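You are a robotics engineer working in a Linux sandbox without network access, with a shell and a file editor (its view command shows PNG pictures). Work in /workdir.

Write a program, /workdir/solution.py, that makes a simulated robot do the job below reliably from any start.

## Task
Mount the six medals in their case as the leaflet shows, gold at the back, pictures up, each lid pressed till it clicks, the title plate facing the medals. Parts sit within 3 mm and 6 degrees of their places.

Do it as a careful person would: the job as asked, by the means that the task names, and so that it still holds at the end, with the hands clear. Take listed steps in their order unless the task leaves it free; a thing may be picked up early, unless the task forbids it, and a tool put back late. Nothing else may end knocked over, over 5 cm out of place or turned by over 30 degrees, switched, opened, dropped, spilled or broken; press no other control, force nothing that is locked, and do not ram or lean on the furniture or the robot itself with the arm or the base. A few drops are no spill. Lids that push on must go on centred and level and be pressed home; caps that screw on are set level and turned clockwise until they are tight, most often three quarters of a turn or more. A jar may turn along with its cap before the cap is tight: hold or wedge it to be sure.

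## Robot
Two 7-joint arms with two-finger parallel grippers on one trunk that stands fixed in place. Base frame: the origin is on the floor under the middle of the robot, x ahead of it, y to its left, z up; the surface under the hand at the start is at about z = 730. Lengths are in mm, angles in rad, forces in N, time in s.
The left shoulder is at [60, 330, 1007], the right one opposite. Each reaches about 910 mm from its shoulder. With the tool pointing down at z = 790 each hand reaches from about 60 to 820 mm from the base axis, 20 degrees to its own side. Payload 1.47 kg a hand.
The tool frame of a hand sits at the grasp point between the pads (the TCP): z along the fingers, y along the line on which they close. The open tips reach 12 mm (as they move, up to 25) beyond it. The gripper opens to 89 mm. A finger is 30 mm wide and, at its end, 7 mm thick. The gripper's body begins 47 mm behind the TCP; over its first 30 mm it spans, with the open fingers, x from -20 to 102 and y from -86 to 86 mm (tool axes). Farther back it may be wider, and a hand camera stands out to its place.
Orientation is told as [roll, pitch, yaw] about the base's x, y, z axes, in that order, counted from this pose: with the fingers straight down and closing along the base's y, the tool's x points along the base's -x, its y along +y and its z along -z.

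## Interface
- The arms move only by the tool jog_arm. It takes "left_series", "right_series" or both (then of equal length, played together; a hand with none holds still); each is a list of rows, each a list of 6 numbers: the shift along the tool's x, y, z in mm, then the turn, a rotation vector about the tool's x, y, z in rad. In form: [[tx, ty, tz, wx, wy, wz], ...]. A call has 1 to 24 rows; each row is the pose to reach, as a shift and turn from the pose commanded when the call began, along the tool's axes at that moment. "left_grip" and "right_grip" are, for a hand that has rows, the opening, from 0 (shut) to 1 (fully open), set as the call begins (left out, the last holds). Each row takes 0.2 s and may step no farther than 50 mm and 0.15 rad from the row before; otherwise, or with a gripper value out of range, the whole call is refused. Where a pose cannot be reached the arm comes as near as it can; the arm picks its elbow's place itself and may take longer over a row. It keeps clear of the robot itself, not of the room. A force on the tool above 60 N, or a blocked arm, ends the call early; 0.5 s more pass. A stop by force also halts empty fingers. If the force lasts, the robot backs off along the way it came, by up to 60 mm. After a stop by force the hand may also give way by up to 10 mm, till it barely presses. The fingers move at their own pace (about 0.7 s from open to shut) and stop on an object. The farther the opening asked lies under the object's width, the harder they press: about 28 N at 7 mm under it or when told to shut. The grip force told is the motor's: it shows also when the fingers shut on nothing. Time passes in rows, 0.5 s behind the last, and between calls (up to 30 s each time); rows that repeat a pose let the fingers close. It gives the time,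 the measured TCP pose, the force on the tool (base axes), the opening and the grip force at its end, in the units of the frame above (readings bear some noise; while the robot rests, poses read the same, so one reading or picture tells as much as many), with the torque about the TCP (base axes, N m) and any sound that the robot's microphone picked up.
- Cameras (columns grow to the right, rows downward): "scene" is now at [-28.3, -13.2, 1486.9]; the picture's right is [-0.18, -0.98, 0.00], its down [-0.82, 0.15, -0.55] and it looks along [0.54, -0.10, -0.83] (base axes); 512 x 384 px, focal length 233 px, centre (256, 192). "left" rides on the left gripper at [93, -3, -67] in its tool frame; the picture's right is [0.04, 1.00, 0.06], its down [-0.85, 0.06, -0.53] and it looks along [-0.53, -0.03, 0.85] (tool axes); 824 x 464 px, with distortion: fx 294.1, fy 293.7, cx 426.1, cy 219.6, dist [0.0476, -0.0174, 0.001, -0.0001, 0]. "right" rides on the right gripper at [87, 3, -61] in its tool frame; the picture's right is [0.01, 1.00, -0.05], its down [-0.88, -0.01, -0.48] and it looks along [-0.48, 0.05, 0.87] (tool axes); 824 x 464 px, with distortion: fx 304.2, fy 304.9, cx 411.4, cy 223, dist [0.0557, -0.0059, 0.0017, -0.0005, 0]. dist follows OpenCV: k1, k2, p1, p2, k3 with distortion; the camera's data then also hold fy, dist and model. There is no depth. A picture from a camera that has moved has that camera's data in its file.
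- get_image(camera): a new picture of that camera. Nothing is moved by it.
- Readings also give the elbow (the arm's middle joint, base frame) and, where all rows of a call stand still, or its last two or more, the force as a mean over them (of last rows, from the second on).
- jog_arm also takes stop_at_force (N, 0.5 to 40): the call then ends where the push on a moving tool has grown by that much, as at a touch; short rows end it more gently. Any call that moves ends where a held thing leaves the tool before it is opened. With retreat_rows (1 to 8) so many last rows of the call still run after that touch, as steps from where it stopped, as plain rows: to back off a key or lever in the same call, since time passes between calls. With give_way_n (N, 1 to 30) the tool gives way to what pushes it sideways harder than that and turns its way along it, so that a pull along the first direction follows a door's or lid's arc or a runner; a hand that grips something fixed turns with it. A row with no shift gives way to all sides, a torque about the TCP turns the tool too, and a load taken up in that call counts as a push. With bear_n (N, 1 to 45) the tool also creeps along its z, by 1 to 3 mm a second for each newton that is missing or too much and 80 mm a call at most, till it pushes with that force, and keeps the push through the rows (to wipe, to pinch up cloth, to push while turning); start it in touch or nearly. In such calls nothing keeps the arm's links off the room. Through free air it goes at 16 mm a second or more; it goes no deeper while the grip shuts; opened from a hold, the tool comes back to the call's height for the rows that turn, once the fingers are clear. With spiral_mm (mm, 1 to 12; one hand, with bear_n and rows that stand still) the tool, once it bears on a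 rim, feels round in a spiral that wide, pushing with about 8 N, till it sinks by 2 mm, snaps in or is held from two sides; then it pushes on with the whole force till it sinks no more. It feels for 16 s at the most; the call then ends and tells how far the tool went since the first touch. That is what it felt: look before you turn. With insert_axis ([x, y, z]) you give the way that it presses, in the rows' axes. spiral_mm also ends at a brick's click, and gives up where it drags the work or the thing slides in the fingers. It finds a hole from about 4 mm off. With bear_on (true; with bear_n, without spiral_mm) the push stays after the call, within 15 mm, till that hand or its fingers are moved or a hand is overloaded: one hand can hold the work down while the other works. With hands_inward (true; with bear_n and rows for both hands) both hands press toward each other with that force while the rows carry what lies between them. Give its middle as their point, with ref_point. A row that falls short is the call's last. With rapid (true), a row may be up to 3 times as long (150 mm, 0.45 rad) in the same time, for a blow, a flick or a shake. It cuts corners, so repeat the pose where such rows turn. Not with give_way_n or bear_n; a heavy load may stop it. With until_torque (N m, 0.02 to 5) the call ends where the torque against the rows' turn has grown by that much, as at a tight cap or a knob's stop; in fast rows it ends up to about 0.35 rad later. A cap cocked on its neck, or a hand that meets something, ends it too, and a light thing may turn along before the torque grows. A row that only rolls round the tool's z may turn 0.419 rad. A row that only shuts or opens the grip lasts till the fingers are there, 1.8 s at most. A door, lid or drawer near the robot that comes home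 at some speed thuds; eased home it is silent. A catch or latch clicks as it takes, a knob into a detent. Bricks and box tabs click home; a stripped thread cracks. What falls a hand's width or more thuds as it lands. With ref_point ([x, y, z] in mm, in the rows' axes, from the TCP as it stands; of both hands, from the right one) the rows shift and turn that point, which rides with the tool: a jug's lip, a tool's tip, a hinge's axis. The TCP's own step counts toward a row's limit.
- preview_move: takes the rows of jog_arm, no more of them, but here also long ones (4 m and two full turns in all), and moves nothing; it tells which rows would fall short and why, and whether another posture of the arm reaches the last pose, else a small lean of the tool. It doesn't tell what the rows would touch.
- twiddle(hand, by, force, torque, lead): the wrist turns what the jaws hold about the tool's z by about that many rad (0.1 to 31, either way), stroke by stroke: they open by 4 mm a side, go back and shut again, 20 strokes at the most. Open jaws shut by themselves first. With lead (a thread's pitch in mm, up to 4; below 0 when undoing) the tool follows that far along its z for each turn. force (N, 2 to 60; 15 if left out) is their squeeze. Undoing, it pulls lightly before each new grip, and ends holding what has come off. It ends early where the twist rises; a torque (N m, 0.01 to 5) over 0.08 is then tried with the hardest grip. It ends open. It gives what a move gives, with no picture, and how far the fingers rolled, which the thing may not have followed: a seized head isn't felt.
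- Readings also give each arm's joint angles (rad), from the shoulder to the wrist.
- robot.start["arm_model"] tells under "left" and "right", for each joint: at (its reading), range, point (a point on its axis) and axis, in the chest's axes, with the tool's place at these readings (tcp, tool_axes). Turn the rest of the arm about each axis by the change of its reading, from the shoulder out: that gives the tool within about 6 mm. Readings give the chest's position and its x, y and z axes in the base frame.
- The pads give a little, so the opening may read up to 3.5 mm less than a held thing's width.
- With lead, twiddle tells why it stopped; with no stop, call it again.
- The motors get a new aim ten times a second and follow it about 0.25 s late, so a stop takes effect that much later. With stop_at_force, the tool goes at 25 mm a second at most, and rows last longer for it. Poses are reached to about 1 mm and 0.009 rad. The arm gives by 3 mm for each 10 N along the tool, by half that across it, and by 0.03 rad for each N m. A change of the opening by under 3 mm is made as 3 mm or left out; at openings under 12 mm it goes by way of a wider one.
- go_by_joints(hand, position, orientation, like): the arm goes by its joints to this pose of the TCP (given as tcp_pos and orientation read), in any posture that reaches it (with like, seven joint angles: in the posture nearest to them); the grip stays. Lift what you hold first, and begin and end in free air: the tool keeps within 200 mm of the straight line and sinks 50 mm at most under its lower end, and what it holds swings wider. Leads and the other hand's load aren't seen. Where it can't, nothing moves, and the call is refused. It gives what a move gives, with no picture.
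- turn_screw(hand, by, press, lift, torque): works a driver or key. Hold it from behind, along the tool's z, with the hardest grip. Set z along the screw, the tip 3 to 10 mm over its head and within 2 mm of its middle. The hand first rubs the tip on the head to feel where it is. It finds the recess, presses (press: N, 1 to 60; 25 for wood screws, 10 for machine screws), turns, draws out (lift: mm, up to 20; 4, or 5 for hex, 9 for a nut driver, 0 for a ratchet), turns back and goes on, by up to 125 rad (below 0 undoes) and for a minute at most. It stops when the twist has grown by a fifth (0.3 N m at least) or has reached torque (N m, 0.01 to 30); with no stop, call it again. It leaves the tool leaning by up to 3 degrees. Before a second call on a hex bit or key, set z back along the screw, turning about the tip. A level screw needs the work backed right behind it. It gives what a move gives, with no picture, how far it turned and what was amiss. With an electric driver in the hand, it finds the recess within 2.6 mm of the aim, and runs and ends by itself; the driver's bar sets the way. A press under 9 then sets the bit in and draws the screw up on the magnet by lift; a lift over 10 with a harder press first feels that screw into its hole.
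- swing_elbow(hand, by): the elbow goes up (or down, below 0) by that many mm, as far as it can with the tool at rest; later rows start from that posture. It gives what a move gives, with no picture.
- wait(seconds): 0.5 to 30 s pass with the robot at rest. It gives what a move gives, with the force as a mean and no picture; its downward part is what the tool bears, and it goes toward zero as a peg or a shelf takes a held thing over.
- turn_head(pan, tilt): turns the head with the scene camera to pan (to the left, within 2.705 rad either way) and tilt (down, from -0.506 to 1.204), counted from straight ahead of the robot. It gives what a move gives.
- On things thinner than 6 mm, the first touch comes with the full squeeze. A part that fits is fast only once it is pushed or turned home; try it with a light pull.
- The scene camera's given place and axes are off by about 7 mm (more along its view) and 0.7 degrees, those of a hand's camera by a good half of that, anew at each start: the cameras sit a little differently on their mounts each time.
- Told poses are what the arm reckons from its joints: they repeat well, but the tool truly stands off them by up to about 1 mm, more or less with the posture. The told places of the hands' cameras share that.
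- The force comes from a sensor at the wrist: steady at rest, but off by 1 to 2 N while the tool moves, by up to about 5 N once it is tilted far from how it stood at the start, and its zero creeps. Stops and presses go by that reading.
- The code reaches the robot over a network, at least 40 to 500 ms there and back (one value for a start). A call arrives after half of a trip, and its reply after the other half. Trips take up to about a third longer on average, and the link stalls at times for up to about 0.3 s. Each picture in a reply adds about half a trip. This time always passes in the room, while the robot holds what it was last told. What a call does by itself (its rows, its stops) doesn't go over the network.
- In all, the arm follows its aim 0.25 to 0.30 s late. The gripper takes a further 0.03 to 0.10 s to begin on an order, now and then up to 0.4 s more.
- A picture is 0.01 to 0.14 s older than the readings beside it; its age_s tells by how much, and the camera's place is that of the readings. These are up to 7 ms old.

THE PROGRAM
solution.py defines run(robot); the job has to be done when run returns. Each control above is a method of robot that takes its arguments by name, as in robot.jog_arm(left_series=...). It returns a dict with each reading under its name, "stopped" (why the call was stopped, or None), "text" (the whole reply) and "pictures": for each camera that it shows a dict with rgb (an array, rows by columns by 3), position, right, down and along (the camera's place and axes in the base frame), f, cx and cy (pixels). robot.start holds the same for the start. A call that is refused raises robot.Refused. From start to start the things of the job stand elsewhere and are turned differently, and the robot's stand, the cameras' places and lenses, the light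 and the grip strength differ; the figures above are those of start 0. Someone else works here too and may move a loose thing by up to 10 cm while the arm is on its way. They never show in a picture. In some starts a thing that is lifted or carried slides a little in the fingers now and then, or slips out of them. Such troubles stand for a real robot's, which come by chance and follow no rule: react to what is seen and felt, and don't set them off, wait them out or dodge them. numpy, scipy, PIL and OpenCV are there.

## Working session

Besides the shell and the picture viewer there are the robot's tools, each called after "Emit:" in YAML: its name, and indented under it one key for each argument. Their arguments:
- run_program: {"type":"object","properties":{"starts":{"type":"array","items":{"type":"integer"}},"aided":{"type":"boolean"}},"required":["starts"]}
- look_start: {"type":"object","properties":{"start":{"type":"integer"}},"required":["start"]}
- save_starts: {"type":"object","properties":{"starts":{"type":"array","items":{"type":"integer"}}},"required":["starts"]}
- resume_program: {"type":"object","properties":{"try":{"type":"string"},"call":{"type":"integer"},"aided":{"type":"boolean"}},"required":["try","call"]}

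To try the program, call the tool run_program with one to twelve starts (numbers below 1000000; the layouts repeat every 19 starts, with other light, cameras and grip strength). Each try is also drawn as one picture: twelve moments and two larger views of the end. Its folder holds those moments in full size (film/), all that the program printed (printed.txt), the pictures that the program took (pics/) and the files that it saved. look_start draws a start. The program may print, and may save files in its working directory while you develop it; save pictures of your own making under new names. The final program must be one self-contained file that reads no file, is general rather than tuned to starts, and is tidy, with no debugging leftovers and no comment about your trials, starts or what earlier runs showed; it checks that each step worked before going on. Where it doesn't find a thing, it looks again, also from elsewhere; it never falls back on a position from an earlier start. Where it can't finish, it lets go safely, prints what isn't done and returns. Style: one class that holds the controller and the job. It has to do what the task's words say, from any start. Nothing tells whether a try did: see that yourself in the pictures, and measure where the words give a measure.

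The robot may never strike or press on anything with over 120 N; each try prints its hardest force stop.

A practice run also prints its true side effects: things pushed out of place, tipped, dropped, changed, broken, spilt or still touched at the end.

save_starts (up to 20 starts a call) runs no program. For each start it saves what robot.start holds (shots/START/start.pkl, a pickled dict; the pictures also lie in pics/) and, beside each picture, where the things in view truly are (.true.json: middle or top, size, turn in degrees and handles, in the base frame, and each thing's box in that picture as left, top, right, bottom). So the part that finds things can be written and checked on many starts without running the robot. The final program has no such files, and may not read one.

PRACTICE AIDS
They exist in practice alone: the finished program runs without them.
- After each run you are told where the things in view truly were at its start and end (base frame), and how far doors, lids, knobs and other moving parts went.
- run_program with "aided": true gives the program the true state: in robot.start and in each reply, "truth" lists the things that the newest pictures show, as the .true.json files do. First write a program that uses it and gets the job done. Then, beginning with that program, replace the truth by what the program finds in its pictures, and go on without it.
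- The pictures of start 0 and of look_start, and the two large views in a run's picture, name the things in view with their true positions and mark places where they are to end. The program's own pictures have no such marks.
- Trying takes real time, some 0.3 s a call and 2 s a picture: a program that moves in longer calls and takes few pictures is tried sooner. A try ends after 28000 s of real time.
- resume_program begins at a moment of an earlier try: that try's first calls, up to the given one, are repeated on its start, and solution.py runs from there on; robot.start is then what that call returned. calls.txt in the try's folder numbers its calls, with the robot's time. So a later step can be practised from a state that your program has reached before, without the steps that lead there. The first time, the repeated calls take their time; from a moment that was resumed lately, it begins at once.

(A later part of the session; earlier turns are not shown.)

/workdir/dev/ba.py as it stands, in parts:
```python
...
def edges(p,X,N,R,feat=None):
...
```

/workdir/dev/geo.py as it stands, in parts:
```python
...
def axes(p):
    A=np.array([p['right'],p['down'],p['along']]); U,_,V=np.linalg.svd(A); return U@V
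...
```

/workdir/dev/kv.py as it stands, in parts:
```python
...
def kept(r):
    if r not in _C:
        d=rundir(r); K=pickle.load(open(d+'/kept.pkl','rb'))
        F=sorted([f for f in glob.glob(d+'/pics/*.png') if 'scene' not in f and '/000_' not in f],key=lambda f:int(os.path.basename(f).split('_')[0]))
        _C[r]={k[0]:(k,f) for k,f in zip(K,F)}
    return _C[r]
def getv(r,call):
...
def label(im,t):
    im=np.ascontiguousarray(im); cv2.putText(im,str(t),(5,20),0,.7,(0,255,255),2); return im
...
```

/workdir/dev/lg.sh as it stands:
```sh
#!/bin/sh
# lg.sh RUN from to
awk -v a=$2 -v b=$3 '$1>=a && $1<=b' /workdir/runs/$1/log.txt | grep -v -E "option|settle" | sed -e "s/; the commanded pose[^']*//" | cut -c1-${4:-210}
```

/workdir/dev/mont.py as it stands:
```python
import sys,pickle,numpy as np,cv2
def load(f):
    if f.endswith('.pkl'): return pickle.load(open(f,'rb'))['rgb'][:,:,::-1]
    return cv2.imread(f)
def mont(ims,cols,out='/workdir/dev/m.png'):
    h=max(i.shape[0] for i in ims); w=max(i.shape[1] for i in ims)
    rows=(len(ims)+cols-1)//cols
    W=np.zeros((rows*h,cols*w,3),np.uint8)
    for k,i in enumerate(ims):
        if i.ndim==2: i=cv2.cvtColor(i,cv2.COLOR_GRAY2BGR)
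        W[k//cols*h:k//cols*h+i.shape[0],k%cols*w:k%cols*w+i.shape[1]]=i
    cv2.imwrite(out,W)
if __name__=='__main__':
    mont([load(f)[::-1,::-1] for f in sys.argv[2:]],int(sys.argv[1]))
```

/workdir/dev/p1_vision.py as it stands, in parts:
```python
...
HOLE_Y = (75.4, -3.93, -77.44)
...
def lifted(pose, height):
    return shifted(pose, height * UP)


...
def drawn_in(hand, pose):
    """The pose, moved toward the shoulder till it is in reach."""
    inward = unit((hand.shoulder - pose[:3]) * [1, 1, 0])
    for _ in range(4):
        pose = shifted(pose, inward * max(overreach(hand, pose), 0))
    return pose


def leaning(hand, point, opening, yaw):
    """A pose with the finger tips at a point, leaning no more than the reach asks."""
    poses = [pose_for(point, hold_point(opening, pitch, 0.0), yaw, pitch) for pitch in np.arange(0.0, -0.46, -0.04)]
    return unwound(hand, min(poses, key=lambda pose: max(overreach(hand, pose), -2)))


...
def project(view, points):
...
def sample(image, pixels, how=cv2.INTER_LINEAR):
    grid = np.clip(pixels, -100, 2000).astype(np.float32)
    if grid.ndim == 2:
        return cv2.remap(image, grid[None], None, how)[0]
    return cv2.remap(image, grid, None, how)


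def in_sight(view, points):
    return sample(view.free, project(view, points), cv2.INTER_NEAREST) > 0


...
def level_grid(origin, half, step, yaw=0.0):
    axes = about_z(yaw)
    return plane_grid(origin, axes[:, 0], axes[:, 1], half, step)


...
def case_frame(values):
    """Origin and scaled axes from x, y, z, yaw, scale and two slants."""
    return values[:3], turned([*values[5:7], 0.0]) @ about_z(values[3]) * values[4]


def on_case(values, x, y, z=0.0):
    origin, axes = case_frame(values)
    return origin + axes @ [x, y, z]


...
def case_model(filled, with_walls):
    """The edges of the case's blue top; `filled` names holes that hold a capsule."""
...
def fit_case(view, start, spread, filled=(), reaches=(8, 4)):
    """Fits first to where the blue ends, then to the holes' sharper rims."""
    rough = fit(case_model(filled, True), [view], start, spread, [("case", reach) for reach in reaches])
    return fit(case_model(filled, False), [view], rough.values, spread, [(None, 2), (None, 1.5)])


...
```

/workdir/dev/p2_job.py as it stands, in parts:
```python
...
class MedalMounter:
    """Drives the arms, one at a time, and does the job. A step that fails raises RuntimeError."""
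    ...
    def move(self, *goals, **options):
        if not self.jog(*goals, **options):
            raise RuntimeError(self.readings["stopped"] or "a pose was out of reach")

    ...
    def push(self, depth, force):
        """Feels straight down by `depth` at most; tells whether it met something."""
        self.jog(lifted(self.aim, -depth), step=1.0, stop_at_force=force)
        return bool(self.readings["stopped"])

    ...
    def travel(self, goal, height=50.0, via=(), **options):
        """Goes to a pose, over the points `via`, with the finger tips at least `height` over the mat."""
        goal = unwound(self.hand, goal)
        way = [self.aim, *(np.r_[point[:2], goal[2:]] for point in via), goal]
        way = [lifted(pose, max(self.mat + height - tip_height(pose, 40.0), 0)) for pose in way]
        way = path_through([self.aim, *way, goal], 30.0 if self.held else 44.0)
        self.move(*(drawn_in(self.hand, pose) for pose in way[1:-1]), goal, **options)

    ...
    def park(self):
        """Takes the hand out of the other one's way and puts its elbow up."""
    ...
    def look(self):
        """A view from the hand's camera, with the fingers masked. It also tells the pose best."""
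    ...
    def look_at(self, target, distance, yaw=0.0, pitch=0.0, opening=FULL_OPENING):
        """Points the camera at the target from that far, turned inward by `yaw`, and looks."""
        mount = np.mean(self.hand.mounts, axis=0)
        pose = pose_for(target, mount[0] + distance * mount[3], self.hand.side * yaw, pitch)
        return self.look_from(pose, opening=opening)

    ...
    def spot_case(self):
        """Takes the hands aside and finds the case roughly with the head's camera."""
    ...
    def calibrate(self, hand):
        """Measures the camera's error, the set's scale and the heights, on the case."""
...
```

View /workdir/runs/012_start128/film.png

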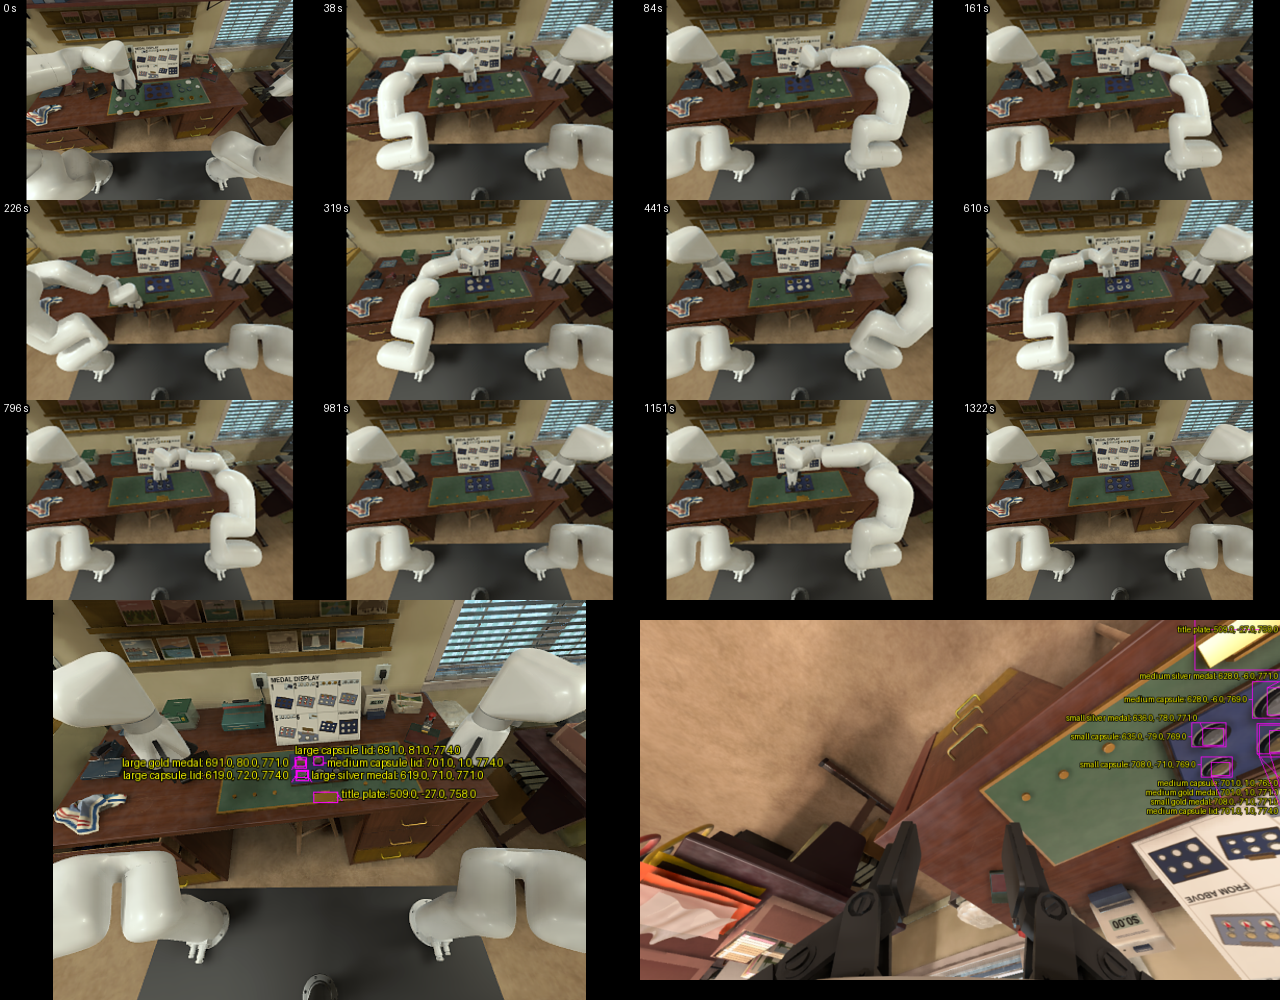

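```bash
cd /workdir/dev && cat > pv.py <<'E'
"""pv.py RUN x y z [from to [half]]: top-down crops round a point from all views that see it"""
from kv import *
r=sys.argv[1]; P=np.array(sys.argv[2:5],float); lo,hi=(int(a) for a in (sys.argv[5:7] or (0,9999))); half=float((sys.argv[7:] or [70])[0])
ims=[]
for c in sorted(kept(r)):
    if not lo<=c<=hi: continue
    v=SimpleNamespace(**kept(r)[c][0][2]); u=project(v,P)
    if not(30<u[0]<794 and 20<u[1]<444 and (P-v.eye)@v.axes[2]>0): continue
    v,j,h=getv(r,c); g=level_grid(P,(half,half),half/80)
    ims.append(label(sample(v.rgb,project(v,g))[:,:,::-1].astype(np.uint8),f'{c}{h.name[0]}'))
ims=ims[::max(1,-(-len(ims)//48))]
mont(ims,8)
E
python3 pv.py 012_start128 510 -28 760 0 530
```

```text
(no output)
```

View /workdir/dev/m.png

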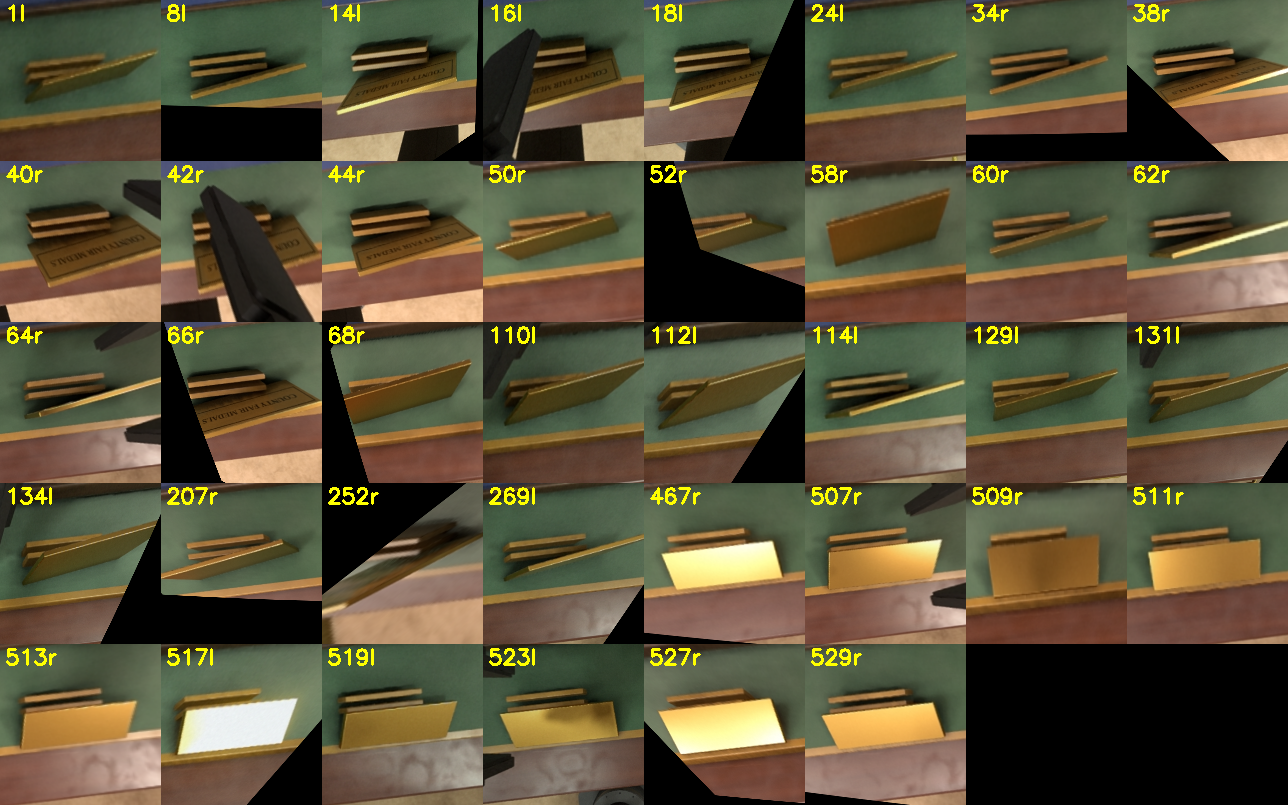

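```bash
cd /workdir/dev && ls ../runs/012_start128 ../runs/012_start128/film; sed -n 268,275p ../runs/012_start128/calls.txt | cut -c1-300; ./lg.sh 012_start128 269 467 200 | grep -E "pick|parked|TROUBLE|heard|<.*(thud|knock)" 
```

```text
../runs/012_start128:
calls.txt
film
film.png
kept.pkl
log.txt
pics
printed.txt
solution.py

../runs/012_start128/film:
00_0s.png
01_38s.png
02_84s.png
03_161s.png
04_226s.png
05_319s.png
06_441s.png
07_610s.png
08_796s.png
09_981s.png
10_1151s.png
11_1322s.png
268 473.2 s jog_arm
269 473.3 s get_image
270 475.3 s jog_arm
271 475.4 s get_image
272 477.5 s jog_arm
273 479.3 s jog_arm
274 479.4 s get_image
275 481.8 s jog_arm
 274 pick left [531.59 177.42 780.93 0.017 0.000 0.000] pitch -0.00 yaw 0.27 cost 0.22 0.00 (silver 1) shift [-0.06 0.18 -0.11] 0.92
 293 pick left [523.72 261.81 779.35 2.744 0.000 0.000] pitch -0.00 yaw 0.12 cost 0.79 0.00 (silver 0) shift [-1.25 -0.21 -0.05] 0.91
 314 pick left [508.49 342.37 780.34 3.638 0.000 0.000] pitch -0.00 yaw 0.16 cost 1.08 0.00 (silver 2) shift [-0.86 -0.77 -0.15] 0.85
 334 pick left [601.10 224.37 772.05 0.137 0.000 0.000] pitch -0.00 yaw 0.12 cost 0.01 0.00 (gold 0) shift [0.02 -0.01 -0.04] 0.97
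 353       <jog_arm> ['heard: snap']
 361 pick left [663.73 356.82 774.54 0.374 0.000 0.000] pitch -0.00 yaw 0.12 cost 0.08 0.00 (silver 2) shift [-0.20 0.14 -0.04] 0.92
 379       <jog_arm> ['heard: snap']
 382   parked left [-2.026, 0.878, 2.281, 2.225, -0.62, 1.576, -2.075]
 389 pick right [683.19 -215.07 772.37 -0.388 0.000 0.000] pitch -0.00 yaw 0.12 cost 0.15 0.00 (silver 0) shift [0.29 -0.30 0.03] 0.96
 408       <jog_arm> ['heard: snap']
 416 pick right [748.65 -195.86 773.69 -0.138 0.000 0.000] pitch -0.00 yaw -0.03 cost 0.18 0.00 (gold 2) shift [0.16 0.23 0.05] 0.96
 434       <jog_arm> ['heard: snap']
 442 pick right [697.76 -284.50 773.07 -0.259 0.000 0.000] pitch -0.00 yaw 0.11 cost 0.11 0.00 (silver 1) shift [0.12 -0.12 0.10] 0.97
 460       <jog_arm> ['heard: snap']
```

```bash
cd /workdir/dev && python3 - <<'E'
from kv import *
r='012_start128'; P=np.array([510,-28,760.]); ims=[]
for c in sorted(kept(r)):
    if not 269<=c<=467: continue
    v,j,h=getv(r,c); g=level_grid(P,(70,70),70/80)
    pts=P+np.array([[0,45,0],[0,-45,0],[15,45,0],[15,-45,0],[0,0,0],[15,0,0]])
    if in_sight(v,pts).any(): ims.append(label(sample(v.rgb,project(v,g))[:,:,::-1].astype(np.uint8),f'{c}{h.name[0]}'))
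for f in ('06_441s','07_610s','08_796s','09_981s'):
    im=cv2.imread(f'../runs/{r}/film/{f}.png'); print(im.shape); s=im.shape[1]/293
    ims.append(label(cv2.resize(im[int(70*s):int(110*s),int(130*s):int(170*s)],(161,161),interpolation=cv2.INTER_CUBIC),f))
mont(ims,8)
E
grep -E "^(293|314|334|353|361|379|382|389|408|416|434|442|460|467) " ../runs/012_start128/calls.txt
```

```text
(400, 640, 3)
(400, 640, 3)
(400, 640, 3)
(400, 640, 3)
293 512.1 s get_image
314 549.4 s get_image
334 584.0 s get_image
353 619.4 s jog_arm
361 630.1 s get_image
379 665.5 s jog_arm
382 672.5 s go_by_joints
389 681.9 s get_image
408 719.5 s jog_arm
416 730.0 s get_image
434 762.7 s jog_arm
442 772.9 s get_image
460 807.0 s jog_arm
467 817.7 s get_image
```

View /workdir/dev/m.png

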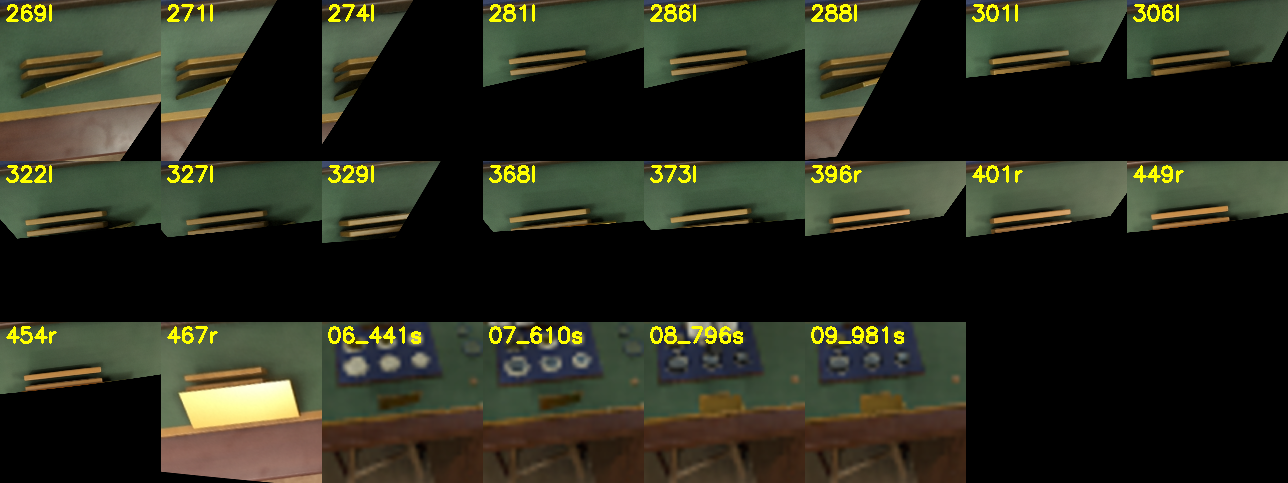

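```bash
cd /workdir/dev && ./lg.sh 012_start128 346 368 200 | grep -v option; echo; grep -E "calibrated|sighting" ../runs/012_start118/log.txt | cut -c1-220; grep -E "pick |TROUBLE|felt|held|inspect" ../runs/012_start118/log.txt | sed -e 's/slant=/s=/; s/radius=[0-9.]* //; s/tone=.*//' | cut -c1-190 | head -90
```

```text
 346   seated? lid (gold 0) [0.29 -0.18 -0.10] [0.00 -0.00 -0.12] 0.90
 349   lid top 0.87 0.00 False
 350   pressed 12 0.45 [-2.9, 1.7, 11.8] False
 351   pressed 20 -0.17 [-6.8, 3.8, 20.2] False
 352   pressed 30 -0.37 [-11.5, 6.3, 29.3] False
 353       <jog_arm> ['heard: snap']
 353   pressed 45 -2.03 [-15.1, 9.5, 45.3] True
 358 inspect lid 2 [660.34 357.47 755.13] -> {kind=lid size=2 radius=19.06 centre=[663.73 356.82 754.01] slant=[-0.01 0.01] turn=0.00 score=0.96 tone=-1.37 yellow=-0.19}
 361 pick left [663.73 356.82 774.54 0.374 0.000 0.000] pitch -0.00 yaw 0.12 cost 0.08 0.00 (silver 2) shift [-0.20 0.14 -0.04] 0.92
 363   felt 0.26 0.00 -0.32 1144.10 [-0.757, 0.984, 0.96, 1.588, -0.902, 1.063, -2.307]
 365   gripped -0.01 22.20 [0.3, 0.6, 0.6] [0.07 0.24 0.22]
 368   held [0.08 0.26 -0.14] [0.01 -0.00 -0.12] 0.96
 368   case [2.26 -1.52 0.26 -0.002 0.000 0.002 0.001] 0.92

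   8   sighting [643.28 112.15 768.05 0.064 1.000 -0.012 0.012] 0.86
  10   sighting [643.81 113.45 767.03 0.066 1.000 -0.007 0.010] 0.96
  12   sighting [643.45 111.54 764.96 0.066 1.010 -0.009 0.009] 0.88
  14   sighting [643.02 108.59 765.77 0.065 1.002 -0.006 0.004] 0.91
  16   sighting [643.83 107.85 764.41 0.065 1.014 -0.003 0.003] 0.93
  18   sighting [643.57 111.42 764.23 0.066 1.016 -0.010 0.006] 0.95
  22   sighting [645.82 113.53 765.24 0.066 1.017 -0.007 0.012] 0.91
  22 calibrated left [-4.93 -1.87 2.98 -0.001 0.010 -0.005] [646.62 110.00 761.41 0.075 1.013 -0.006 0.011] 0.42 head [-14.12 0.00 -1.41 0.025]
  34   sighting [643.59 117.62 764.40 0.071 1.000 -0.002 0.010] 0.85
  36   sighting [644.48 117.73 763.82 0.072 1.000 -0.002 0.009] 0.95
  38   sighting [649.98 117.36 764.38 0.071 1.003 0.005 0.005] 0.92
  40   sighting [652.79 113.46 764.86 0.071 1.002 0.005 -0.003] 0.94
  42   sighting [652.49 109.13 765.08 0.071 1.003 0.001 -0.007] 0.97
  44   sighting [651.71 115.61 765.24 0.070 1.002 0.005 0.000] 0.97
  48   sighting [645.11 117.82 764.44 0.071 1.002 -0.001 0.009] 0.90
  48 calibrated right [-6.21 -0.14 1.44 -0.009 0.001 -0.003] [646.76 111.88 763.86 0.074 1.002 -0.003 -0.000] 0.12 head [-0.14 -1.88 -2.46 0.001]
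  74 inspect capsule 0 [470.20 329.03 754.27] -> {kind=capsule size=0 centre=[467.71 329.01 754.61] s=[-0.01 0.02] turn=0.00 score=0.62 
  79 pick left [468.02 329.14 769.70 0.408 0.022 0.000] pitch 0.00 yaw 0.22 cost 0.24 0.03 [492.05 236.03 765.43] shift [0.28 0.25 -0.22] 0.84
  93 inspect capsule 1 [625.98 271.61 751.75] -> {kind=capsule size=1 centre=[624.38 270.78 754.01] s=[-0.02 0.05] turn=0.00 score=0.64 
  98 pick left [624.46 271.45 770.26 1.105 0.039 0.000] pitch 0.00 yaw 0.37 cost 1.28 0.75 [588.05 308.03 766.59] shift [2.07 -1.33 -0.13] 0.70
 112 inspect capsule 0 [673.15 356.74 750.61] -> {kind=capsule size=0 centre=[672.09 354.97 752.92] s=[-0.01 0.03] turn=0.00 score=0.72 
 115 pick left [672.09 354.97 771.41 0.371 0.000 0.000] pitch -0.00 yaw 0.07 cost 0.09 0.00 (gold 0) shift [-0.01 0.27 -0.26] 0.81
 117   felt -0.83 0.00 -3.16 1167.90 [-0.531, 0.852, 0.628, 1.573, -0.597, 0.913, -2.464]
 122   held [-0.57 -0.96 4.26] [-0.04 0.02 -0.07] 0.88
 122 TROUBLE in insert elf.measure_held(view)
  File "solution.py", line 1238, in measure_held
 129 inspect capsule 1 [753.66 322.65 749.79] -> {kind=capsule size=1 centre=[751.22 321.23 751.23] s=[-0.01 0.02] turn=0.00 score=0.63 
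 132 pick left [751.22 321.23 770.89 0.317 0.000 0.000] pitch -0.00 yaw 0.07 cost 0.10 0.03 (gold 1) shift [0.07 0.21 -0.17] 0.87
 134   felt -1.62 0.00 -2.34 1091.90 [-0.283, 1.129, 0.576, 1.004, -0.571, 1.157, -2.574]
 139   held [-0.65 -0.65 -2.21] [-0.00 0.01 -0.07] 0.89
 148 inspect capsule 2 [639.34 493.91 751.31] -> {kind=capsule size=2 centre=[638.30 492.82 751.85] s=[-0.01 0.02] turn=0.00 score=0.82 
 151 pick left [638.30 492.82 772.36 0.604 0.000 0.000] pitch -0.00 yaw 0.08 cost 0.16 0.00 (gold 2) shift [0.55 0.26 -0.09] 0.91
 153   felt -1.23 0.00 -1.64 1185.10 [-0.693, 0.771, 0.511, 1.637, -0.466, 0.859, -2.529]
 158   held [-0.51 -0.67 -2.34] [0.00 0.01 -0.08] 0.91
 167 inspect capsule 2 [460.88 473.38 752.07] -> {kind=capsule size=2 centre=[459.99 471.36 752.90] s=[-0.01 0.01] turn=0.00 score=0.72 
 170 pick left [459.99 471.36 773.41 2.110 0.000 0.000] pitch -0.00 yaw 0.08 cost 0.61 0.00 (silver 2) shift [2.23 0.51 -0.05] 0.82
 172   felt 0.13 0.00 -1.69 1277.00 [-0.806, 0.265, 0.445, 2.407, -0.237, 0.503, -1.197]
 178   held [-0.00 -0.66 -1.95] [0.00 0.02 -0.08] 0.80
 187 inspect capsule 0 [492.27 236.65 752.07] -> {kind=capsule size=0 centre=[491.66 235.43 754.97] s=[-0.01 0.02] turn=0.00 score=0.80 
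 190 pick left [491.66 235.43 773.47 0.114 0.000 0.000] pitch -0.00 yaw 0.07 cost 0.01 0.00 (silver 0) shift [0.65 0.45 -0.23] 0.76
 192   felt 0.07 0.00 -3.19 1261.00 [-0.6, 0.41, 0.784, 2.327, -0.536, 0.585, -2.431]
 197   held [-0.85 -0.70 0.54] [-0.00 0.02 -0.07] 0.79
 206 inspect capsule 1 [588.46 308.07 752.07] -> {kind=capsule size=1 centre=[589.07 307.60 753.37] s=[-0.01 0.02] turn=0.00 score=0.79 
 209 pick left [589.07 307.60 773.02 0.288 0.000 0.000] pitch -0.00 yaw 0.08 cost 0.06 0.00 (silver 1) shift [0.42 0.27 -0.24] 0.87
 211   felt -1.79 0.00 -2.58 1222.90 [-0.564, 0.607, 0.642, 1.979, -0.55, 0.726, -2.438]
 216   held [-0.84 -0.66 -1.86] [-0.00 0.01 -0.08] 0.82
 227 inspect gold 1 [550.08 -91.55 755.40] -> {kind=gold size=1 centre=[549.00 -90.70 757.14] s=[-0.00 0.01] turn=-0.14 score=0.94 
 232 pick left [549.00 -90.70 777.30 -0.140 0.000 0.000] pitch -0.00 yaw 0.07 cost 1.48 0.00 (gold 1) shift [-3.66 0.26 -0.39] 0.91
 234   felt -2.33 8.62 -3.16 1114.10 [0.108, 1.094, 0.939, 1.361, -0.909, 1.141, -2.121]
 239   held [0.00 -0.83 0.06] [-0.01 0.04 -0.01] 0.82
 250 inspect gold 0 [556.03 -171.81 755.29] -> {kind=gold size=0 centre=[555.73 -172.35 756.96] s=[0.01 0.00] turn=-0.07 score=0.94 
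 255 pick left [555.73 -172.35 776.41 -0.062 0.000 0.000] pitch -0.00 yaw 0.08 cost 2.27 0.00 (gold 0) shift [-4.85 0.76 -0.31] 0.89
 255 TROUBLE a part was no longer where it had been 
 270 inspect gold 2 [556.37 -252.95 753.20] -> {kind=gold size=2 centre=[554.09 -252.24 757.88] s=[0.02 0.03] turn=0.04 score=0.89 
 273 pick right [560.95 -253.44 779.12 -0.174 -0.080 0.000] pitch -0.08 yaw -0.14 cost 0.64 0.00 (gold 2) shift [0.08 -0.04 -0.29] 0.91
 275   felt 0.01 8.62 -0.50 1202.80 [-0.848, 0.754, 1.059, 2.096, -1.002, 0.808, -2.138]
 280   held [-0.52 -0.46 -0.47] [-0.04 0.01 -0.01] 0.86
 290 inspect gold 0 [555.73 -172.35 756.96] -> {kind=gold size=0 centre=[555.89 -172.30 756.79] s=[0.01 0.01] turn=-0.07 score=0.92 
 295 pick left [555.89 -172.30 776.24 0.578 0.000 0.000] pitch -0.00 yaw 0.72 cost 3.26 0.34 (gold 0) shift [-4.12 -1.22 -0.34] 0.92
 295 TROUBLE a part was no longer where it had been 
 310 inspect gold 0 [555.89 -172.30 756.79] -> {kind=gold size=0 centre=[555.75 -172.53 757.01] s=[0.00 0.01] turn=-0.07 score=0.94 
 315 pick left [555.75 -172.53 776.45 -0.062 0.000 0.000] pitch -0.00 yaw 0.08 cost 4.62 2.34 (gold 0) shift [-5.00 0.76 -0.38] 0.88
 315 TROUBLE a part was no longer where it had been 
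 330 inspect gold 0 [555.75 -172.53 757.01] -> {kind=gold size=0 centre=[555.39 -172.29 757.67] s=[0.01 0.02] turn=-0.07 score=0.94 
 335 pick left [555.39 -172.29 777.12 0.578 0.000 0.000] pitch -0.00 yaw 0.72 cost 5.60 2.69 (gold 0) shift [-4.01 -1.58 -0.47] 0.91
 335 TROUBLE a part was no longer where it had been 
 350 inspect gold 0 [555.39 -172.29 757.67] -> {kind=gold size=0 centre=[555.59 -172.21 757.45] s=[0.00 0.01] turn=-0.07 score=0.93 
 353 pick right [555.59 -172.21 776.90 -0.982 0.000 0.000] pitch 0.00 yaw -0.83 cost 1.03 0.07 [543.09 -89.67 776.05] shift [-0.17 0.34 -0.01] 0.92
 355   felt 0.58 8.62 -0.26 1211.00 [-0.501, 0.691, 0.871, 1.995, -0.74, 0.808, -1.356]
 367 inspect gold 0 [543.43 -90.23 754.06] -> {kind=gold size=0 centre=[542.62 -90.00 757.49] s=[0.01 0.02] turn=0.09 score=0.94 
 372 pick left [542.62 -90.00 776.94 0.094 0.000 0.000] pitch -0.00 yaw 0.08 cost 1.41 0.00 (gold 0) shift [-3.54 -0.84 -0.21] 0.85
 374   felt -2.47 8.62 -3.47 1121.00 [0.12, 1.065, 0.904, 1.393, -0.876, 1.112, -1.888]
 379   held [-0.20 -0.88 -0.15] [-0.02 0.03 -0.01] 0.73
 388 inspect silver 1 [523.54 298.62 751.84] -> {kind=lid size=1 centre=[520.25 296.32 754.42] s=[-0.03 0.03] turn=0.00 score=0.48 
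 388 TROUBLE a part was not where it had been seen 
 401 inspect silver 0 [518.56 371.48 751.94] -> {kind=silver size=0 centre=[513.29 371.68 759.75] s=[-0.00 0.04] turn=-3.05 score=0.81 
 404 pick left [514.03 371.95 779.18 3.462 -0.041 0.000] pitch 0.00 yaw 0.30 cost 1.36 0.17 [514.62 296.02 774.91] shift [3.72 3.73 -0.37] 0.90
 404 TROUBLE a part was no longer where it had been 
 417 inspect silver 2 [512.00 456.66 749.65] -> {kind=silver size=2 centre=[507.47 454.99 758.31] s=[-0.03 0.02] turn=-3.08 score=0.80 
 420 pick left [507.47 454.99 778.92 3.162 0.000 0.000] pitch -0.00 yaw 0.04 cost 1.03 0.06 (silver 2) shift [2.38 1.22 -0.27] 0.93
 422   felt -1.48 8.62 -2.34 1250.90 [-1.049, 0.468, 0.766, 2.227, -0.557, 0.641, 0.145]
 428   held [-1.31 -0.69 -1.35] [0.01 -0.02 -0.01] 0.84
 437 inspect silver 0 [513.29 371.68 759.75] -> {kind=silver size=0 centre=[511.97 372.21 761.68] s=[-0.01 0.06] turn=-3.04 score=0.73 
 440 pick left [512.37 371.66 781.11 2.343 -0.035 0.000] pitch 0.00 yaw -0.82 cost 2.84 0.98 [514.62 296.02 774.90] shift [6.16 -0.74 -0.56] 0.83
 440 TROUBLE a part was no longer where it had been 
 453 inspect silver 0 [511.97 372.21 761.68] -> {kind=silver size=0 centre=[512.61 372.29 760.86] s=[-0.00 0.05] turn=-3.04 score=0.80 
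 457 pick left [512.82 372.80 780.31 4.183 -0.028 0.000] pitch 0.00 yaw 1.02 cost 2.93 1.03 [514.62 296.02 775.89] shift [2.86 4.78 -0.58] 0.93
 457 TROUBLE a part was no longer where it had been 
 470 inspect silver 0 [512.61 372.29 760.86] -> {kind=silver size=0 centre=[513.71 372.62 758.60] s=[-0.01 0.04] turn=-3.04 score=0.76 
 473 pick left [513.71 372.62 778.05 3.224 0.000 0.000] pitch -0.00 yaw 0.05 cost 2.64 1.67 (silver 0) shift [2.60 1.77 -0.33] 0.90
 475   felt 0.06 8.62 -2.78 1260.00 [-0.792, 0.408, 0.675, 2.274, -0.464, 0.586, 0.319]
 481   held [-1.23 -0.49 -1.29] [0.01 -0.02 -0.01] 0.83
 486 TROUBLE none known silver
 510 inspect silver 1 [523.88 294.54 755.00] -> {kind=silver size=1 centre=[517.89 295.26 761.30] s=[-0.05 0.01] turn=0.33 score=0.75 
 513 pick left [518.47 295.49 781.46 0.494 0.031 0.000] pitch 0.00 yaw 0.24 cost 0.97 0.72 [514.62 296.02 777.13] shift [0.77 -0.21 -0.61] 0.77
 517 TROUBLE the fingers did not get hold of a part 
 530 inspect silver 1 [517.89 295.26 761.30] -> {kind=lid size=2 centre=[524.95 288.02 758.26] s=[0.17 0.05] turn=0.00 score=0.49 
 530 TROUBLE a part was not where it had been seen 
 539 TROUBLE none known silver
 561 inspect lid 1 [674.26 -167.94 750.74] -> {kind=lid size=1 centre=[674.36 -168.07 750.44] s=[0.01 0.01] turn=0.00 score=0.96 
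 565 inspect lid 1 [761.70 -246.03 751.10] -> {kind=lid size=1 centre=[762.13 -246.60 750.08] s=[0.02 0.02] turn=0.00 score=0.88 
 571 inspect lid 1 [532.06 286.35 751.40] -> {kind=silver size=1 centre=[526.39 286.12 758.62] s=[0.23 0.36] turn=-0.05 score=0.75 
 574 pick left [538.87 277.82 774.66 2.556 -0.348 0.000] pitch 0.08 yaw 2.68 cost 4.21 0.23 [520.89 292.92 776.26] shift [-2.07 1.76 -0.38] 0.31
 574 TROUBLE a part was no longer where it had been 
 587 inspect silver 1 [526.39 286.12 758.62] -> {kind=silver size=1 centre=[527.45 286.03 757.35] s=[0.22 0.33] turn=-0.05 score=0.77 
 590 pick left [539.61 277.97 773.75 2.556 -0.322 0.000] pitch 0.08 yaw 2.68 cost 5.86 2.02 [520.89 292.91 776.94] shift [-4.55 -0.56 -0.13] 0.33
```

```bash
cd /workdir/dev && ls ../runs/012_start118/pics | head -8; cat ../runs/012_start118/pics/$(ls ../runs/012_start118/pics | grep left.json | sed -n 3p) | head -c 900; echo; for d in ../runs/012_* ../runs/011_*; do grep calibrated $d/log.txt | sed "s/^ *[0-9]* calibrated/$(basename $d)/; s/ head.*//" ; done; grep " case " ../runs/012_start118/log.txt | head -14
```

```text
000_left.json
000_left.png
000_right.json
000_right.png
000_scene.json
000_scene.png
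001_left.json
001_left.png
{"position": [447.4, 133.1, 1021.3], "right": [0.0143, 0.9966, -0.0802], "down": [0.8149, 0.0349, 0.5785], "along": [0.5794, -0.0736, -0.8118], "f": 360.2, "cx": 412.5, "cy": 231.3, "fy": 359.7, "dist": [0.0236, -0.0348, 0.0014, -0.0008, 0], "model": "radial", "age_s": 0.037}
012_start104 left [-2.42 -0.93 -5.42 -0.000 -0.000 -0.001] [695.24 -37.14 764.50 0.113 1.011 0.001 0.000] 0.10
012_start104 right [-1.84 1.74 0.45 0.010 0.009 -0.003] [695.56 -36.58 767.96 0.121 1.004 -0.003 -0.008] 0.31
012_start116 left [5.50 0.36 0.56 -0.006 -0.002 -0.004] [515.55 111.21 754.73 0.076 0.960 -0.001 -0.000] 0.12
012_start116 right [-0.20 -2.73 4.19 -0.004 -0.010 0.008] [516.63 108.86 752.37 0.063 0.961 -0.004 -0.001] 0.27
012_start117 left [1.71 -2.55 -3.72 -0.004 0.004 -0.002] [563.72 14.59 747.81 -0.034 0.967 0.001 -0.002] 0.19
012_start117 right [1.46 3.35 2.18 -0.005 -0.002 -0.004] [563.59 13.63 748.83 -0.033 0.969 -0.001 -0.001] 0.10
012_start118 left [-4.93 -1.87 2.98 -0.001 0.010 -0.005] [646.62 110.00 761.41 0.075 1.013 -0.006 0.011] 0.42
012_start118 right [-6.21 -0.14 1.44 -0.009 0.001 -0.003] [646.76 111.88 763.86 0.074 1.002 -0.003 -0.000] 0.12
012_start122 left [1.05 -2.46 -0.62 0.004 0.001 -0.002] [673.16 -92.63 756.56 -0.090 0.962 0.000 0.000] 0.12
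012_start122 right [-1.78 0.48 0.69 -0.001 0.008 -0.001] [673.38 -92.53 756.88 -0.090 0.963 -0.001 -0.002] 0.13
012_start123 left [1.00 -1.12 -2.91 -0.007 0.000 -0.000] [695.68 -36.90 764.92 0.120 1.008 -0.000 -0.000] 0.13
012_start123 right [-0.20 3.62 1.54 -0.003 0.000 0.005] [694.77 -36.49 764.30 0.117 1.006 0.000 -0.001] 0.12
012_start125 left [-0.15 -1.02 0.63 -0.001 0.005 -0.002] [651.21 -2.82 753.45 -0.002 1.029 0.001 0.002] 0.15
012_start125 right [-1.37 2.34 9.44 0.002 0.004 -0.011] [651.33 -3.33 753.92 0.008 1.028 -0.001 0.002] 0.17
012_start126 left [0.05 0.85 -1.99 -0.003 0.002 0.004] [537.78 82.84 764.74 0.055 0.999 0.001 0.000] 0.10
012_start126 right [1.79 4.66 3.16 -0.009 -0.004 0.000] [537.93 81.80 764.68 0.054 0.998 -0.002 -0.000] 0.14
012_start128 left [1.26 2.83 -1.46 0.002 0.004 0.001] [668.32 2.77 766.90 0.119 0.992 0.003 -0.001] 0.14
012_start128 right [-1.50 -3.63 1.84 -0.005 -0.005 0.007] [667.75 2.55 767.24 0.122 0.993 0.000 -0.000] 0.10
012_start129 left [4.31 -4.72 -2.56 0.002 -0.008 -0.000] [579.58 107.55 759.47 0.073 0.978 0.000 0.001] 0.11
012_start129 right [1.29 1.22 -1.92 0.003 -0.006 -0.005] [580.63 107.21 759.40 0.074 0.977 -0.001 0.001] 0.15
012_start131 left [6.47 0.76 -6.09 -0.004 0.003 0.005] [599.54 -47.58 764.53 -0.005 0.995 0.000 0.000] 0.13
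012_start131 right [-2.05 3.17 -3.22 0.000 0.000 -0.005] [598.94 -47.50 763.81 -0.004 0.994 0.002 0.001] 0.15
012_start43 left [4.73 -1.72 -1.57 0.006 -0.001 -0.002] [578.88 -29.04 750.47 -0.046 0.975 0.000 0.000] 0.15
012_start43 right [1.60 2.42 -13.62 -0.000 -0.000 0.001] [580.07 -28.37 750.86 -0.046 0.974 0.000 -0.000] 0.11
011_start104 left [-2.58 -0.87 -5.15 -0.000 0.000 -0.002] [695.28 -37.03 764.51 0.114 1.009 0.001 0.000] 0.11
011_start104 right [-1.49 1.52 0.27 0.009 0.007 -0.000] [695.59 -36.57 768.14 0.119 1.003 -0.003 -0.008] 0.33
011_start16 left [3.46 -2.79 8.06 -0.004 -0.003 0.002] [664.96 -101.67 754.10 -0.042 0.957 0.000 0.000] 0.13
011_start16 right [0.09 0.62 -5.43 0.003 -0.004 -0.003] [664.84 -101.77 754.07 -0.042 0.953 -0.001 0.001] 0.12
011_start39 left [4.27 -3.99 0.73 0.002 -0.001 0.002] [558.01 -15.58 758.80 -0.038 1.005 -0.001 -0.001] 0.11
011_start39 right [-2.30 -0.56 1.41 -0.003 -0.002 0.001] [557.67 -15.51 759.04 -0.037 1.004 -0.001 0.000] 0.13
011_start40 left [3.19 -2.52 3.39 0.012 0.001 0.004] [515.82 111.47 754.77 0.075 0.959 -0.000 -0.001] 0.15
011_start40 right [1.54 1.93 -6.22 -0.002 0.001 0.003] [515.34 111.41 754.80 0.076 0.958 0.000 -0.000] 0.13
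011_start41 left [2.12 0.21 3.82 0.005 0.006 0.007] [563.52 13.67 749.13 -0.036 0.966 0.003 -0.002] 0.11
011_start41 right [-2.08 -1.93 5.01 0.005 -0.000 -0.007] [563.10 12.82 747.90 -0.031 0.968 -0.001 0.000] 0.12
011_start43 left [4.36 -1.80 -1.64 0.006 0.001 -0.003] [578.90 -29.04 750.63 -0.045 0.975 0.001 0.000] 0.11
011_start43 right [1.36 2.57 -13.68 0.000 0.001 -0.001] [580.00 -28.35 750.95 -0.043 0.973 0.001 0.000] 0.10
011_start45 left [0.56 1.84 4.47 0.003 0.003 0.000] [554.31 -7.17 761.62 -0.021 0.999 -0.000 0.000] 0.19
011_start45 right [0.58 -3.78 -4.82 -0.001 -0.008 -0.003] [554.18 -7.26 760.76 -0.027 0.998 -0.001 0.001] 0.16
011_start48 left [2.63 2.43 3.74 -0.002 0.002 -0.003] [643.21 52.31 753.49 -0.004 0.961 -0.001 -0.000] 0.12
011_start48 right [-6.30 -2.60 -5.04 0.003 -0.001 -0.003] [642.74 52.62 753.23 -0.002 0.963 -0.001 -0.000] 0.18
011_start51 left [2.65 -2.52 1.21 -0.007 0.008 -0.004] [635.88 -119.18 753.77 -0.030 0.978 -0.001 0.001] 0.12
011_start51 right [0.70 0.16 -3.21 0.000 0.003 -0.000] [636.07 -119.26 754.05 -0.032 0.976 -0.001 -0.001] 0.13
011_start52 left [-0.45 5.88 -2.99 -0.005 0.001 0.001] [668.22 1.76 767.08 0.122 0.994 -0.000 0.001] 0.09
011_start52 right [-1.19 -1.61 6.19 -0.007 0.001 0.007] [668.30 1.49 766.79 0.118 0.993 -0.000 0.000] 0.12
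011_start56 left [0.35 -1.77 0.29 0.004 0.006 0.003] [583.54 -14.21 756.38 0.003 0.969 0.000 -0.001] 0.12
011_start56 right [-1.07 2.11 0.51 -0.003 -0.002 0.010] [582.62 -14.61 756.06 0.001 0.970 -0.001 0.001] 0.10
011_start63 left [1.95 -3.52 -6.37 -0.008 -0.005 -0.001] [617.59 0.87 767.09 -0.005 0.962 -0.001 -0.002] 0.13
011_start63 right [-0.33 0.61 0.29 -0.001 0.004 -0.001] [617.76 2.06 766.69 -0.005 0.962 -0.001 -0.001] 0.10
 139   case [-2.80 -1.64 1.02 0.002 0.000 0.000 0.011] 0.88
 158   case [-0.75 0.54 -0.33 0.000 0.000 -0.002 0.006] 0.83
 178   case [0.47 0.34 0.45 -0.002 0.000 -0.006 0.003] 0.76
 197   case [1.40 -0.80 0.85 0.002 0.000 0.002 0.004] 0.73
 216   case [-0.54 0.23 -0.70 -0.002 0.000 -0.001 0.006] 0.79
 239   case [-0.60 0.19 -0.25 0.002 0.000 -0.001 0.010] 0.90
 262   case [1.41 -0.80 0.45 -0.006 0.000 -0.001 0.005] 0.66
 280   case [1.27 1.75 -0.47 0.005 0.000 -0.002 -0.000] 0.92
 302   case [-1.59 -2.37 -0.38 -0.001 0.000 -0.001 0.006] 0.71
 322   case [0.36 1.36 1.26 -0.004 0.000 -0.002 0.005] 0.71
 342   case [0.23 -0.87 -0.72 0.005 0.000 -0.001 0.006] 0.76
 379   case [-1.08 0.49 0.20 0.001 0.000 0.001 0.008] 0.83
 395   case [0.74 -1.01 -1.02 -0.003 0.000 -0.001 0.006] 0.71
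 411   case [0.47 1.16 1.72 -0.001 0.000 -0.002 0.005] 0.77
```

```bash
cd /workdir/dev && cat kin.py | head -40; python3 - <<'E'
import pickle
s=pickle.load(open('../shots/0/start.pkl','rb')); print(s['arm_model'])
E
cat > x_cal.py <<'E'

def run(robot):
    job = MedalMounter(robot); data = []
    job.spot_case()
    rng = np.random.default_rng(1)
    for hand in job.hands:
        job.calibrate(hand)
        def rec(view, touch=False):
            f = fit_case(view, job.case, [15, 15, 15, 0.05, 0, 0.03, 0.03], reaches=(24, 16, 8, 4))
            m = case_model((), False); e = f.edges[0]
            o, ax = case_frame(f.values)
            local = (m(f.values, view)[0] - o) @ np.linalg.inv(ax).T
            data.append(dict(hand=hand.name, error=hand.error, mount=np.mean(hand.mounts, axis=0), view={k: v for k, v in vars(view).items() if k not in ("rgb", "layers", "free")},
                             q=job.readings[hand.name + "_joint angles"], values=f.values, score=f.score, local=local[e.good], pixels=e.pixels[e.good], normal=e.normal[e.good],
                             touch=touch, opening=job.opening, case=job.case.copy()))
        for k in range(22):
            try:
                if k in (7, 15): job.park()
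                if k in (11, 19): job.readings = robot.swing_elbow(hand=hand.name, by=-120.0); job.aim = job.pose
                t = job.case[:3] + [rng.uniform(-90, -20), hand.side * rng.uniform(-60, 140), 0]
                rec(job.look_at(t, rng.uniform(190, 330), rng.uniform(0, 2.6) * (k % 2), rng.uniform(-0.2, 0.3), opening=70.0))
            except Exception as e: print("skip", k, str(e)[:80])
        for y in (-76, 76):
            try:
                pose = leaning(hand, on_case(job.case, -12.0, HOLE_Y[1] + y), 70.0, job.case[3])
                job.travel(lifted(pose, 12.0)); job.push(24.0, 3.0); rec(job.look(), True); job.move(drawn_in(hand, lifted(job.aim, 40.0)))
            except Exception as e: print("skip", y, str(e)[:80])
    job.park()
    pickle.dump((data, robot.start["arm_model"], {k: robot.start[k] for k in ("chest position", "chest axes")}), open("cal.pkl", "wb"))
    print([l for l in _LOG if "calibrated" in l])
E
cat p1_vision.py p2_job.py p9_debug.py x_cal.py > ../solution.py
```

```text
import numpy as np, pickle
from scipy.spatial.transform import Rotation as Rot
from base import ori
class Arm:
    def __init__(s,start,h):
        m=start['arm_model'][h]; c=np.array(start['chest position']); A=np.array(start['chest axes']).T
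        s.q0=np.array(m['at']); s.lim=np.array(m['range']); s.pt=np.array(m['point'])@A.T+c
        s.ax=np.array(m['axis'])@A.T; s.ax/=np.linalg.norm(s.ax,axis=1)[:,None]
        s.tcp=A@m['tcp']+c; s.R=A@np.array(m['tool_axes']).T
    def fk(s,q):
        R=np.eye(3); t=np.zeros(3); P=[];W=[]
        Rs=Rot.from_rotvec(s.ax*(q-s.q0)[:,None]).as_matrix()
        for i in range(7):
            P.append(R@s.pt[i]+t); W.append(R@s.ax[i])
            t=t+R@(s.pt[i]-Rs[i]@s.pt[i]); R=R@Rs[i]
        return R@s.tcp+t,R@s.R,np.array(P),np.array(W)
    def ik(s,P,R,q=None):
        q=np.array(s.q0 if q is None else q)
        for i in range(150):
            p,r,pt,w=s.fk(q)
            e=np.r_[P-p,300*Rot.from_matrix(R@r.T).as_rotvec()]
            if np.linalg.norm(e)<.2: break
            J=np.r_[np.cross(w,p-pt).T,300*w.T]
            dq=J.T@np.linalg.solve(J@J.T+100*np.eye(6),e); dq*=min(1,.2/abs(dq).max())
            q=np.clip(q+dq,s.lim[:,0],s.lim[:,1])
        return q,np.linalg.norm(e)
if __name__=='__main__':
    st=pickle.load(open('../shots/9/start.pkl','rb'))
    for h in('left','right'):
        a=Arm(st,h); print(a.q0,a.pt.round(),a.tcp, np.linalg.norm(a.pt[3]-a.pt[0]),np.linalg.norm(a.pt[4]-a.pt[3]))
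    for s in range(19):
        d=pickle.load(open(f'../shots/{s}/start.pkl','rb')); print(s,d['chest position'],d['left_tcp_pos'],d['left_joint angles'],d['right_tcp_pos'],d['right_joint angles'],d['left_orientation'][2],d['right_orientation'][2])
        for h in('left','right'):
            p=d['pictures'][h]; R=ori(d[h+'_orientation'][2]); print('     ',(R.T@(p['position']-d[h+'_tcp_pos'])).round(),(R.T@p['along']).round(2),p['f'],p['dist'],end='')
        print()
{'left': {'at': [0.65363, -0.17855, 0.03927, 1.99386, 0.00663, 1.32715, -2.45131], 'range': [[-3.05433, 3.05433], [-2.02458, 2.05949], [-3.05433, 3.05433], [-0.05236, 3.15905], [-3.05433, 3.05433], [-1.65806, 3.10669], [-3.05433, 3.05433]], 'point': [[60.0, 330.0, 0.0], [60.0, 330.0, 0.0], [18.7, 361.6, 288.3], [58.4, 328.6, 297.7], [328.7, 104.6, 289.9], [328.7, 104.6, 289.9], [387.3, 56.3, 192.8]], 'axis': [[0.0, 0.0, -1.0], [0.6081, 0.7939, 0.0], [0.1409, -0.1079, -0.9841], [0.6382, 0.7698, 0.007], [-0.748, 0.6179, 0.2422], [0.637, 0.7709, 0.0005], [0.0005, -0.001, 1.0]], 'slides': [False, False, False, False, False, False, False], 'tcp': [387.2, 56.4, 43.0], 'tool_axes': [[-1.0, 0.0003, 0.0005], [0.0003, 1.0, 0.001], [-0.0005, 0.001, -1.0]]}, 'right': {'at': [1.28229, -0.96307, -0.79325, 2.17067, -0.63408, 1.72421, -2.49547], 'range': [[-3.05433, 3.05433], [-2.02458, 2.05949], [-3.05433, 3.05433], [-0.05236, 3.15905], [-3.05433, 3.05433], [-1.65806, 3.10669], [-3.05433, 3.05433]], 'point': [[60.0, -330.0, 0.0], [60.0, -330.0, 0.0], [-8.4, -560.6, 167.3], [33.4, -551.1, 197.6], [323.9, -390.0, 311.7], [323.9, -390.0, 311.7], [384.7, -344.4, 214.7]], 'axis': [[0.0, 0.0, 1.0], [-0.9587, 0.2844, 0.0], [-0.2335, -0.787, 0.5711], [-0.5568, 0.5897, 0.585], [0.7898, 0.594, 0.153], [-0.601, 0.7992, -0.0005], [0.0004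, -0.0003, -1.0]], 'slides': [False, False, False, False, False, False, False], 'tcp': [384.7, -344.4, 64.9], 'tool_axes': [[-1.0, 0.0014, -0.0004], [0.0014, 1.0, -0.0003], [0.0004, -0.0003, -1.0]]}}
```

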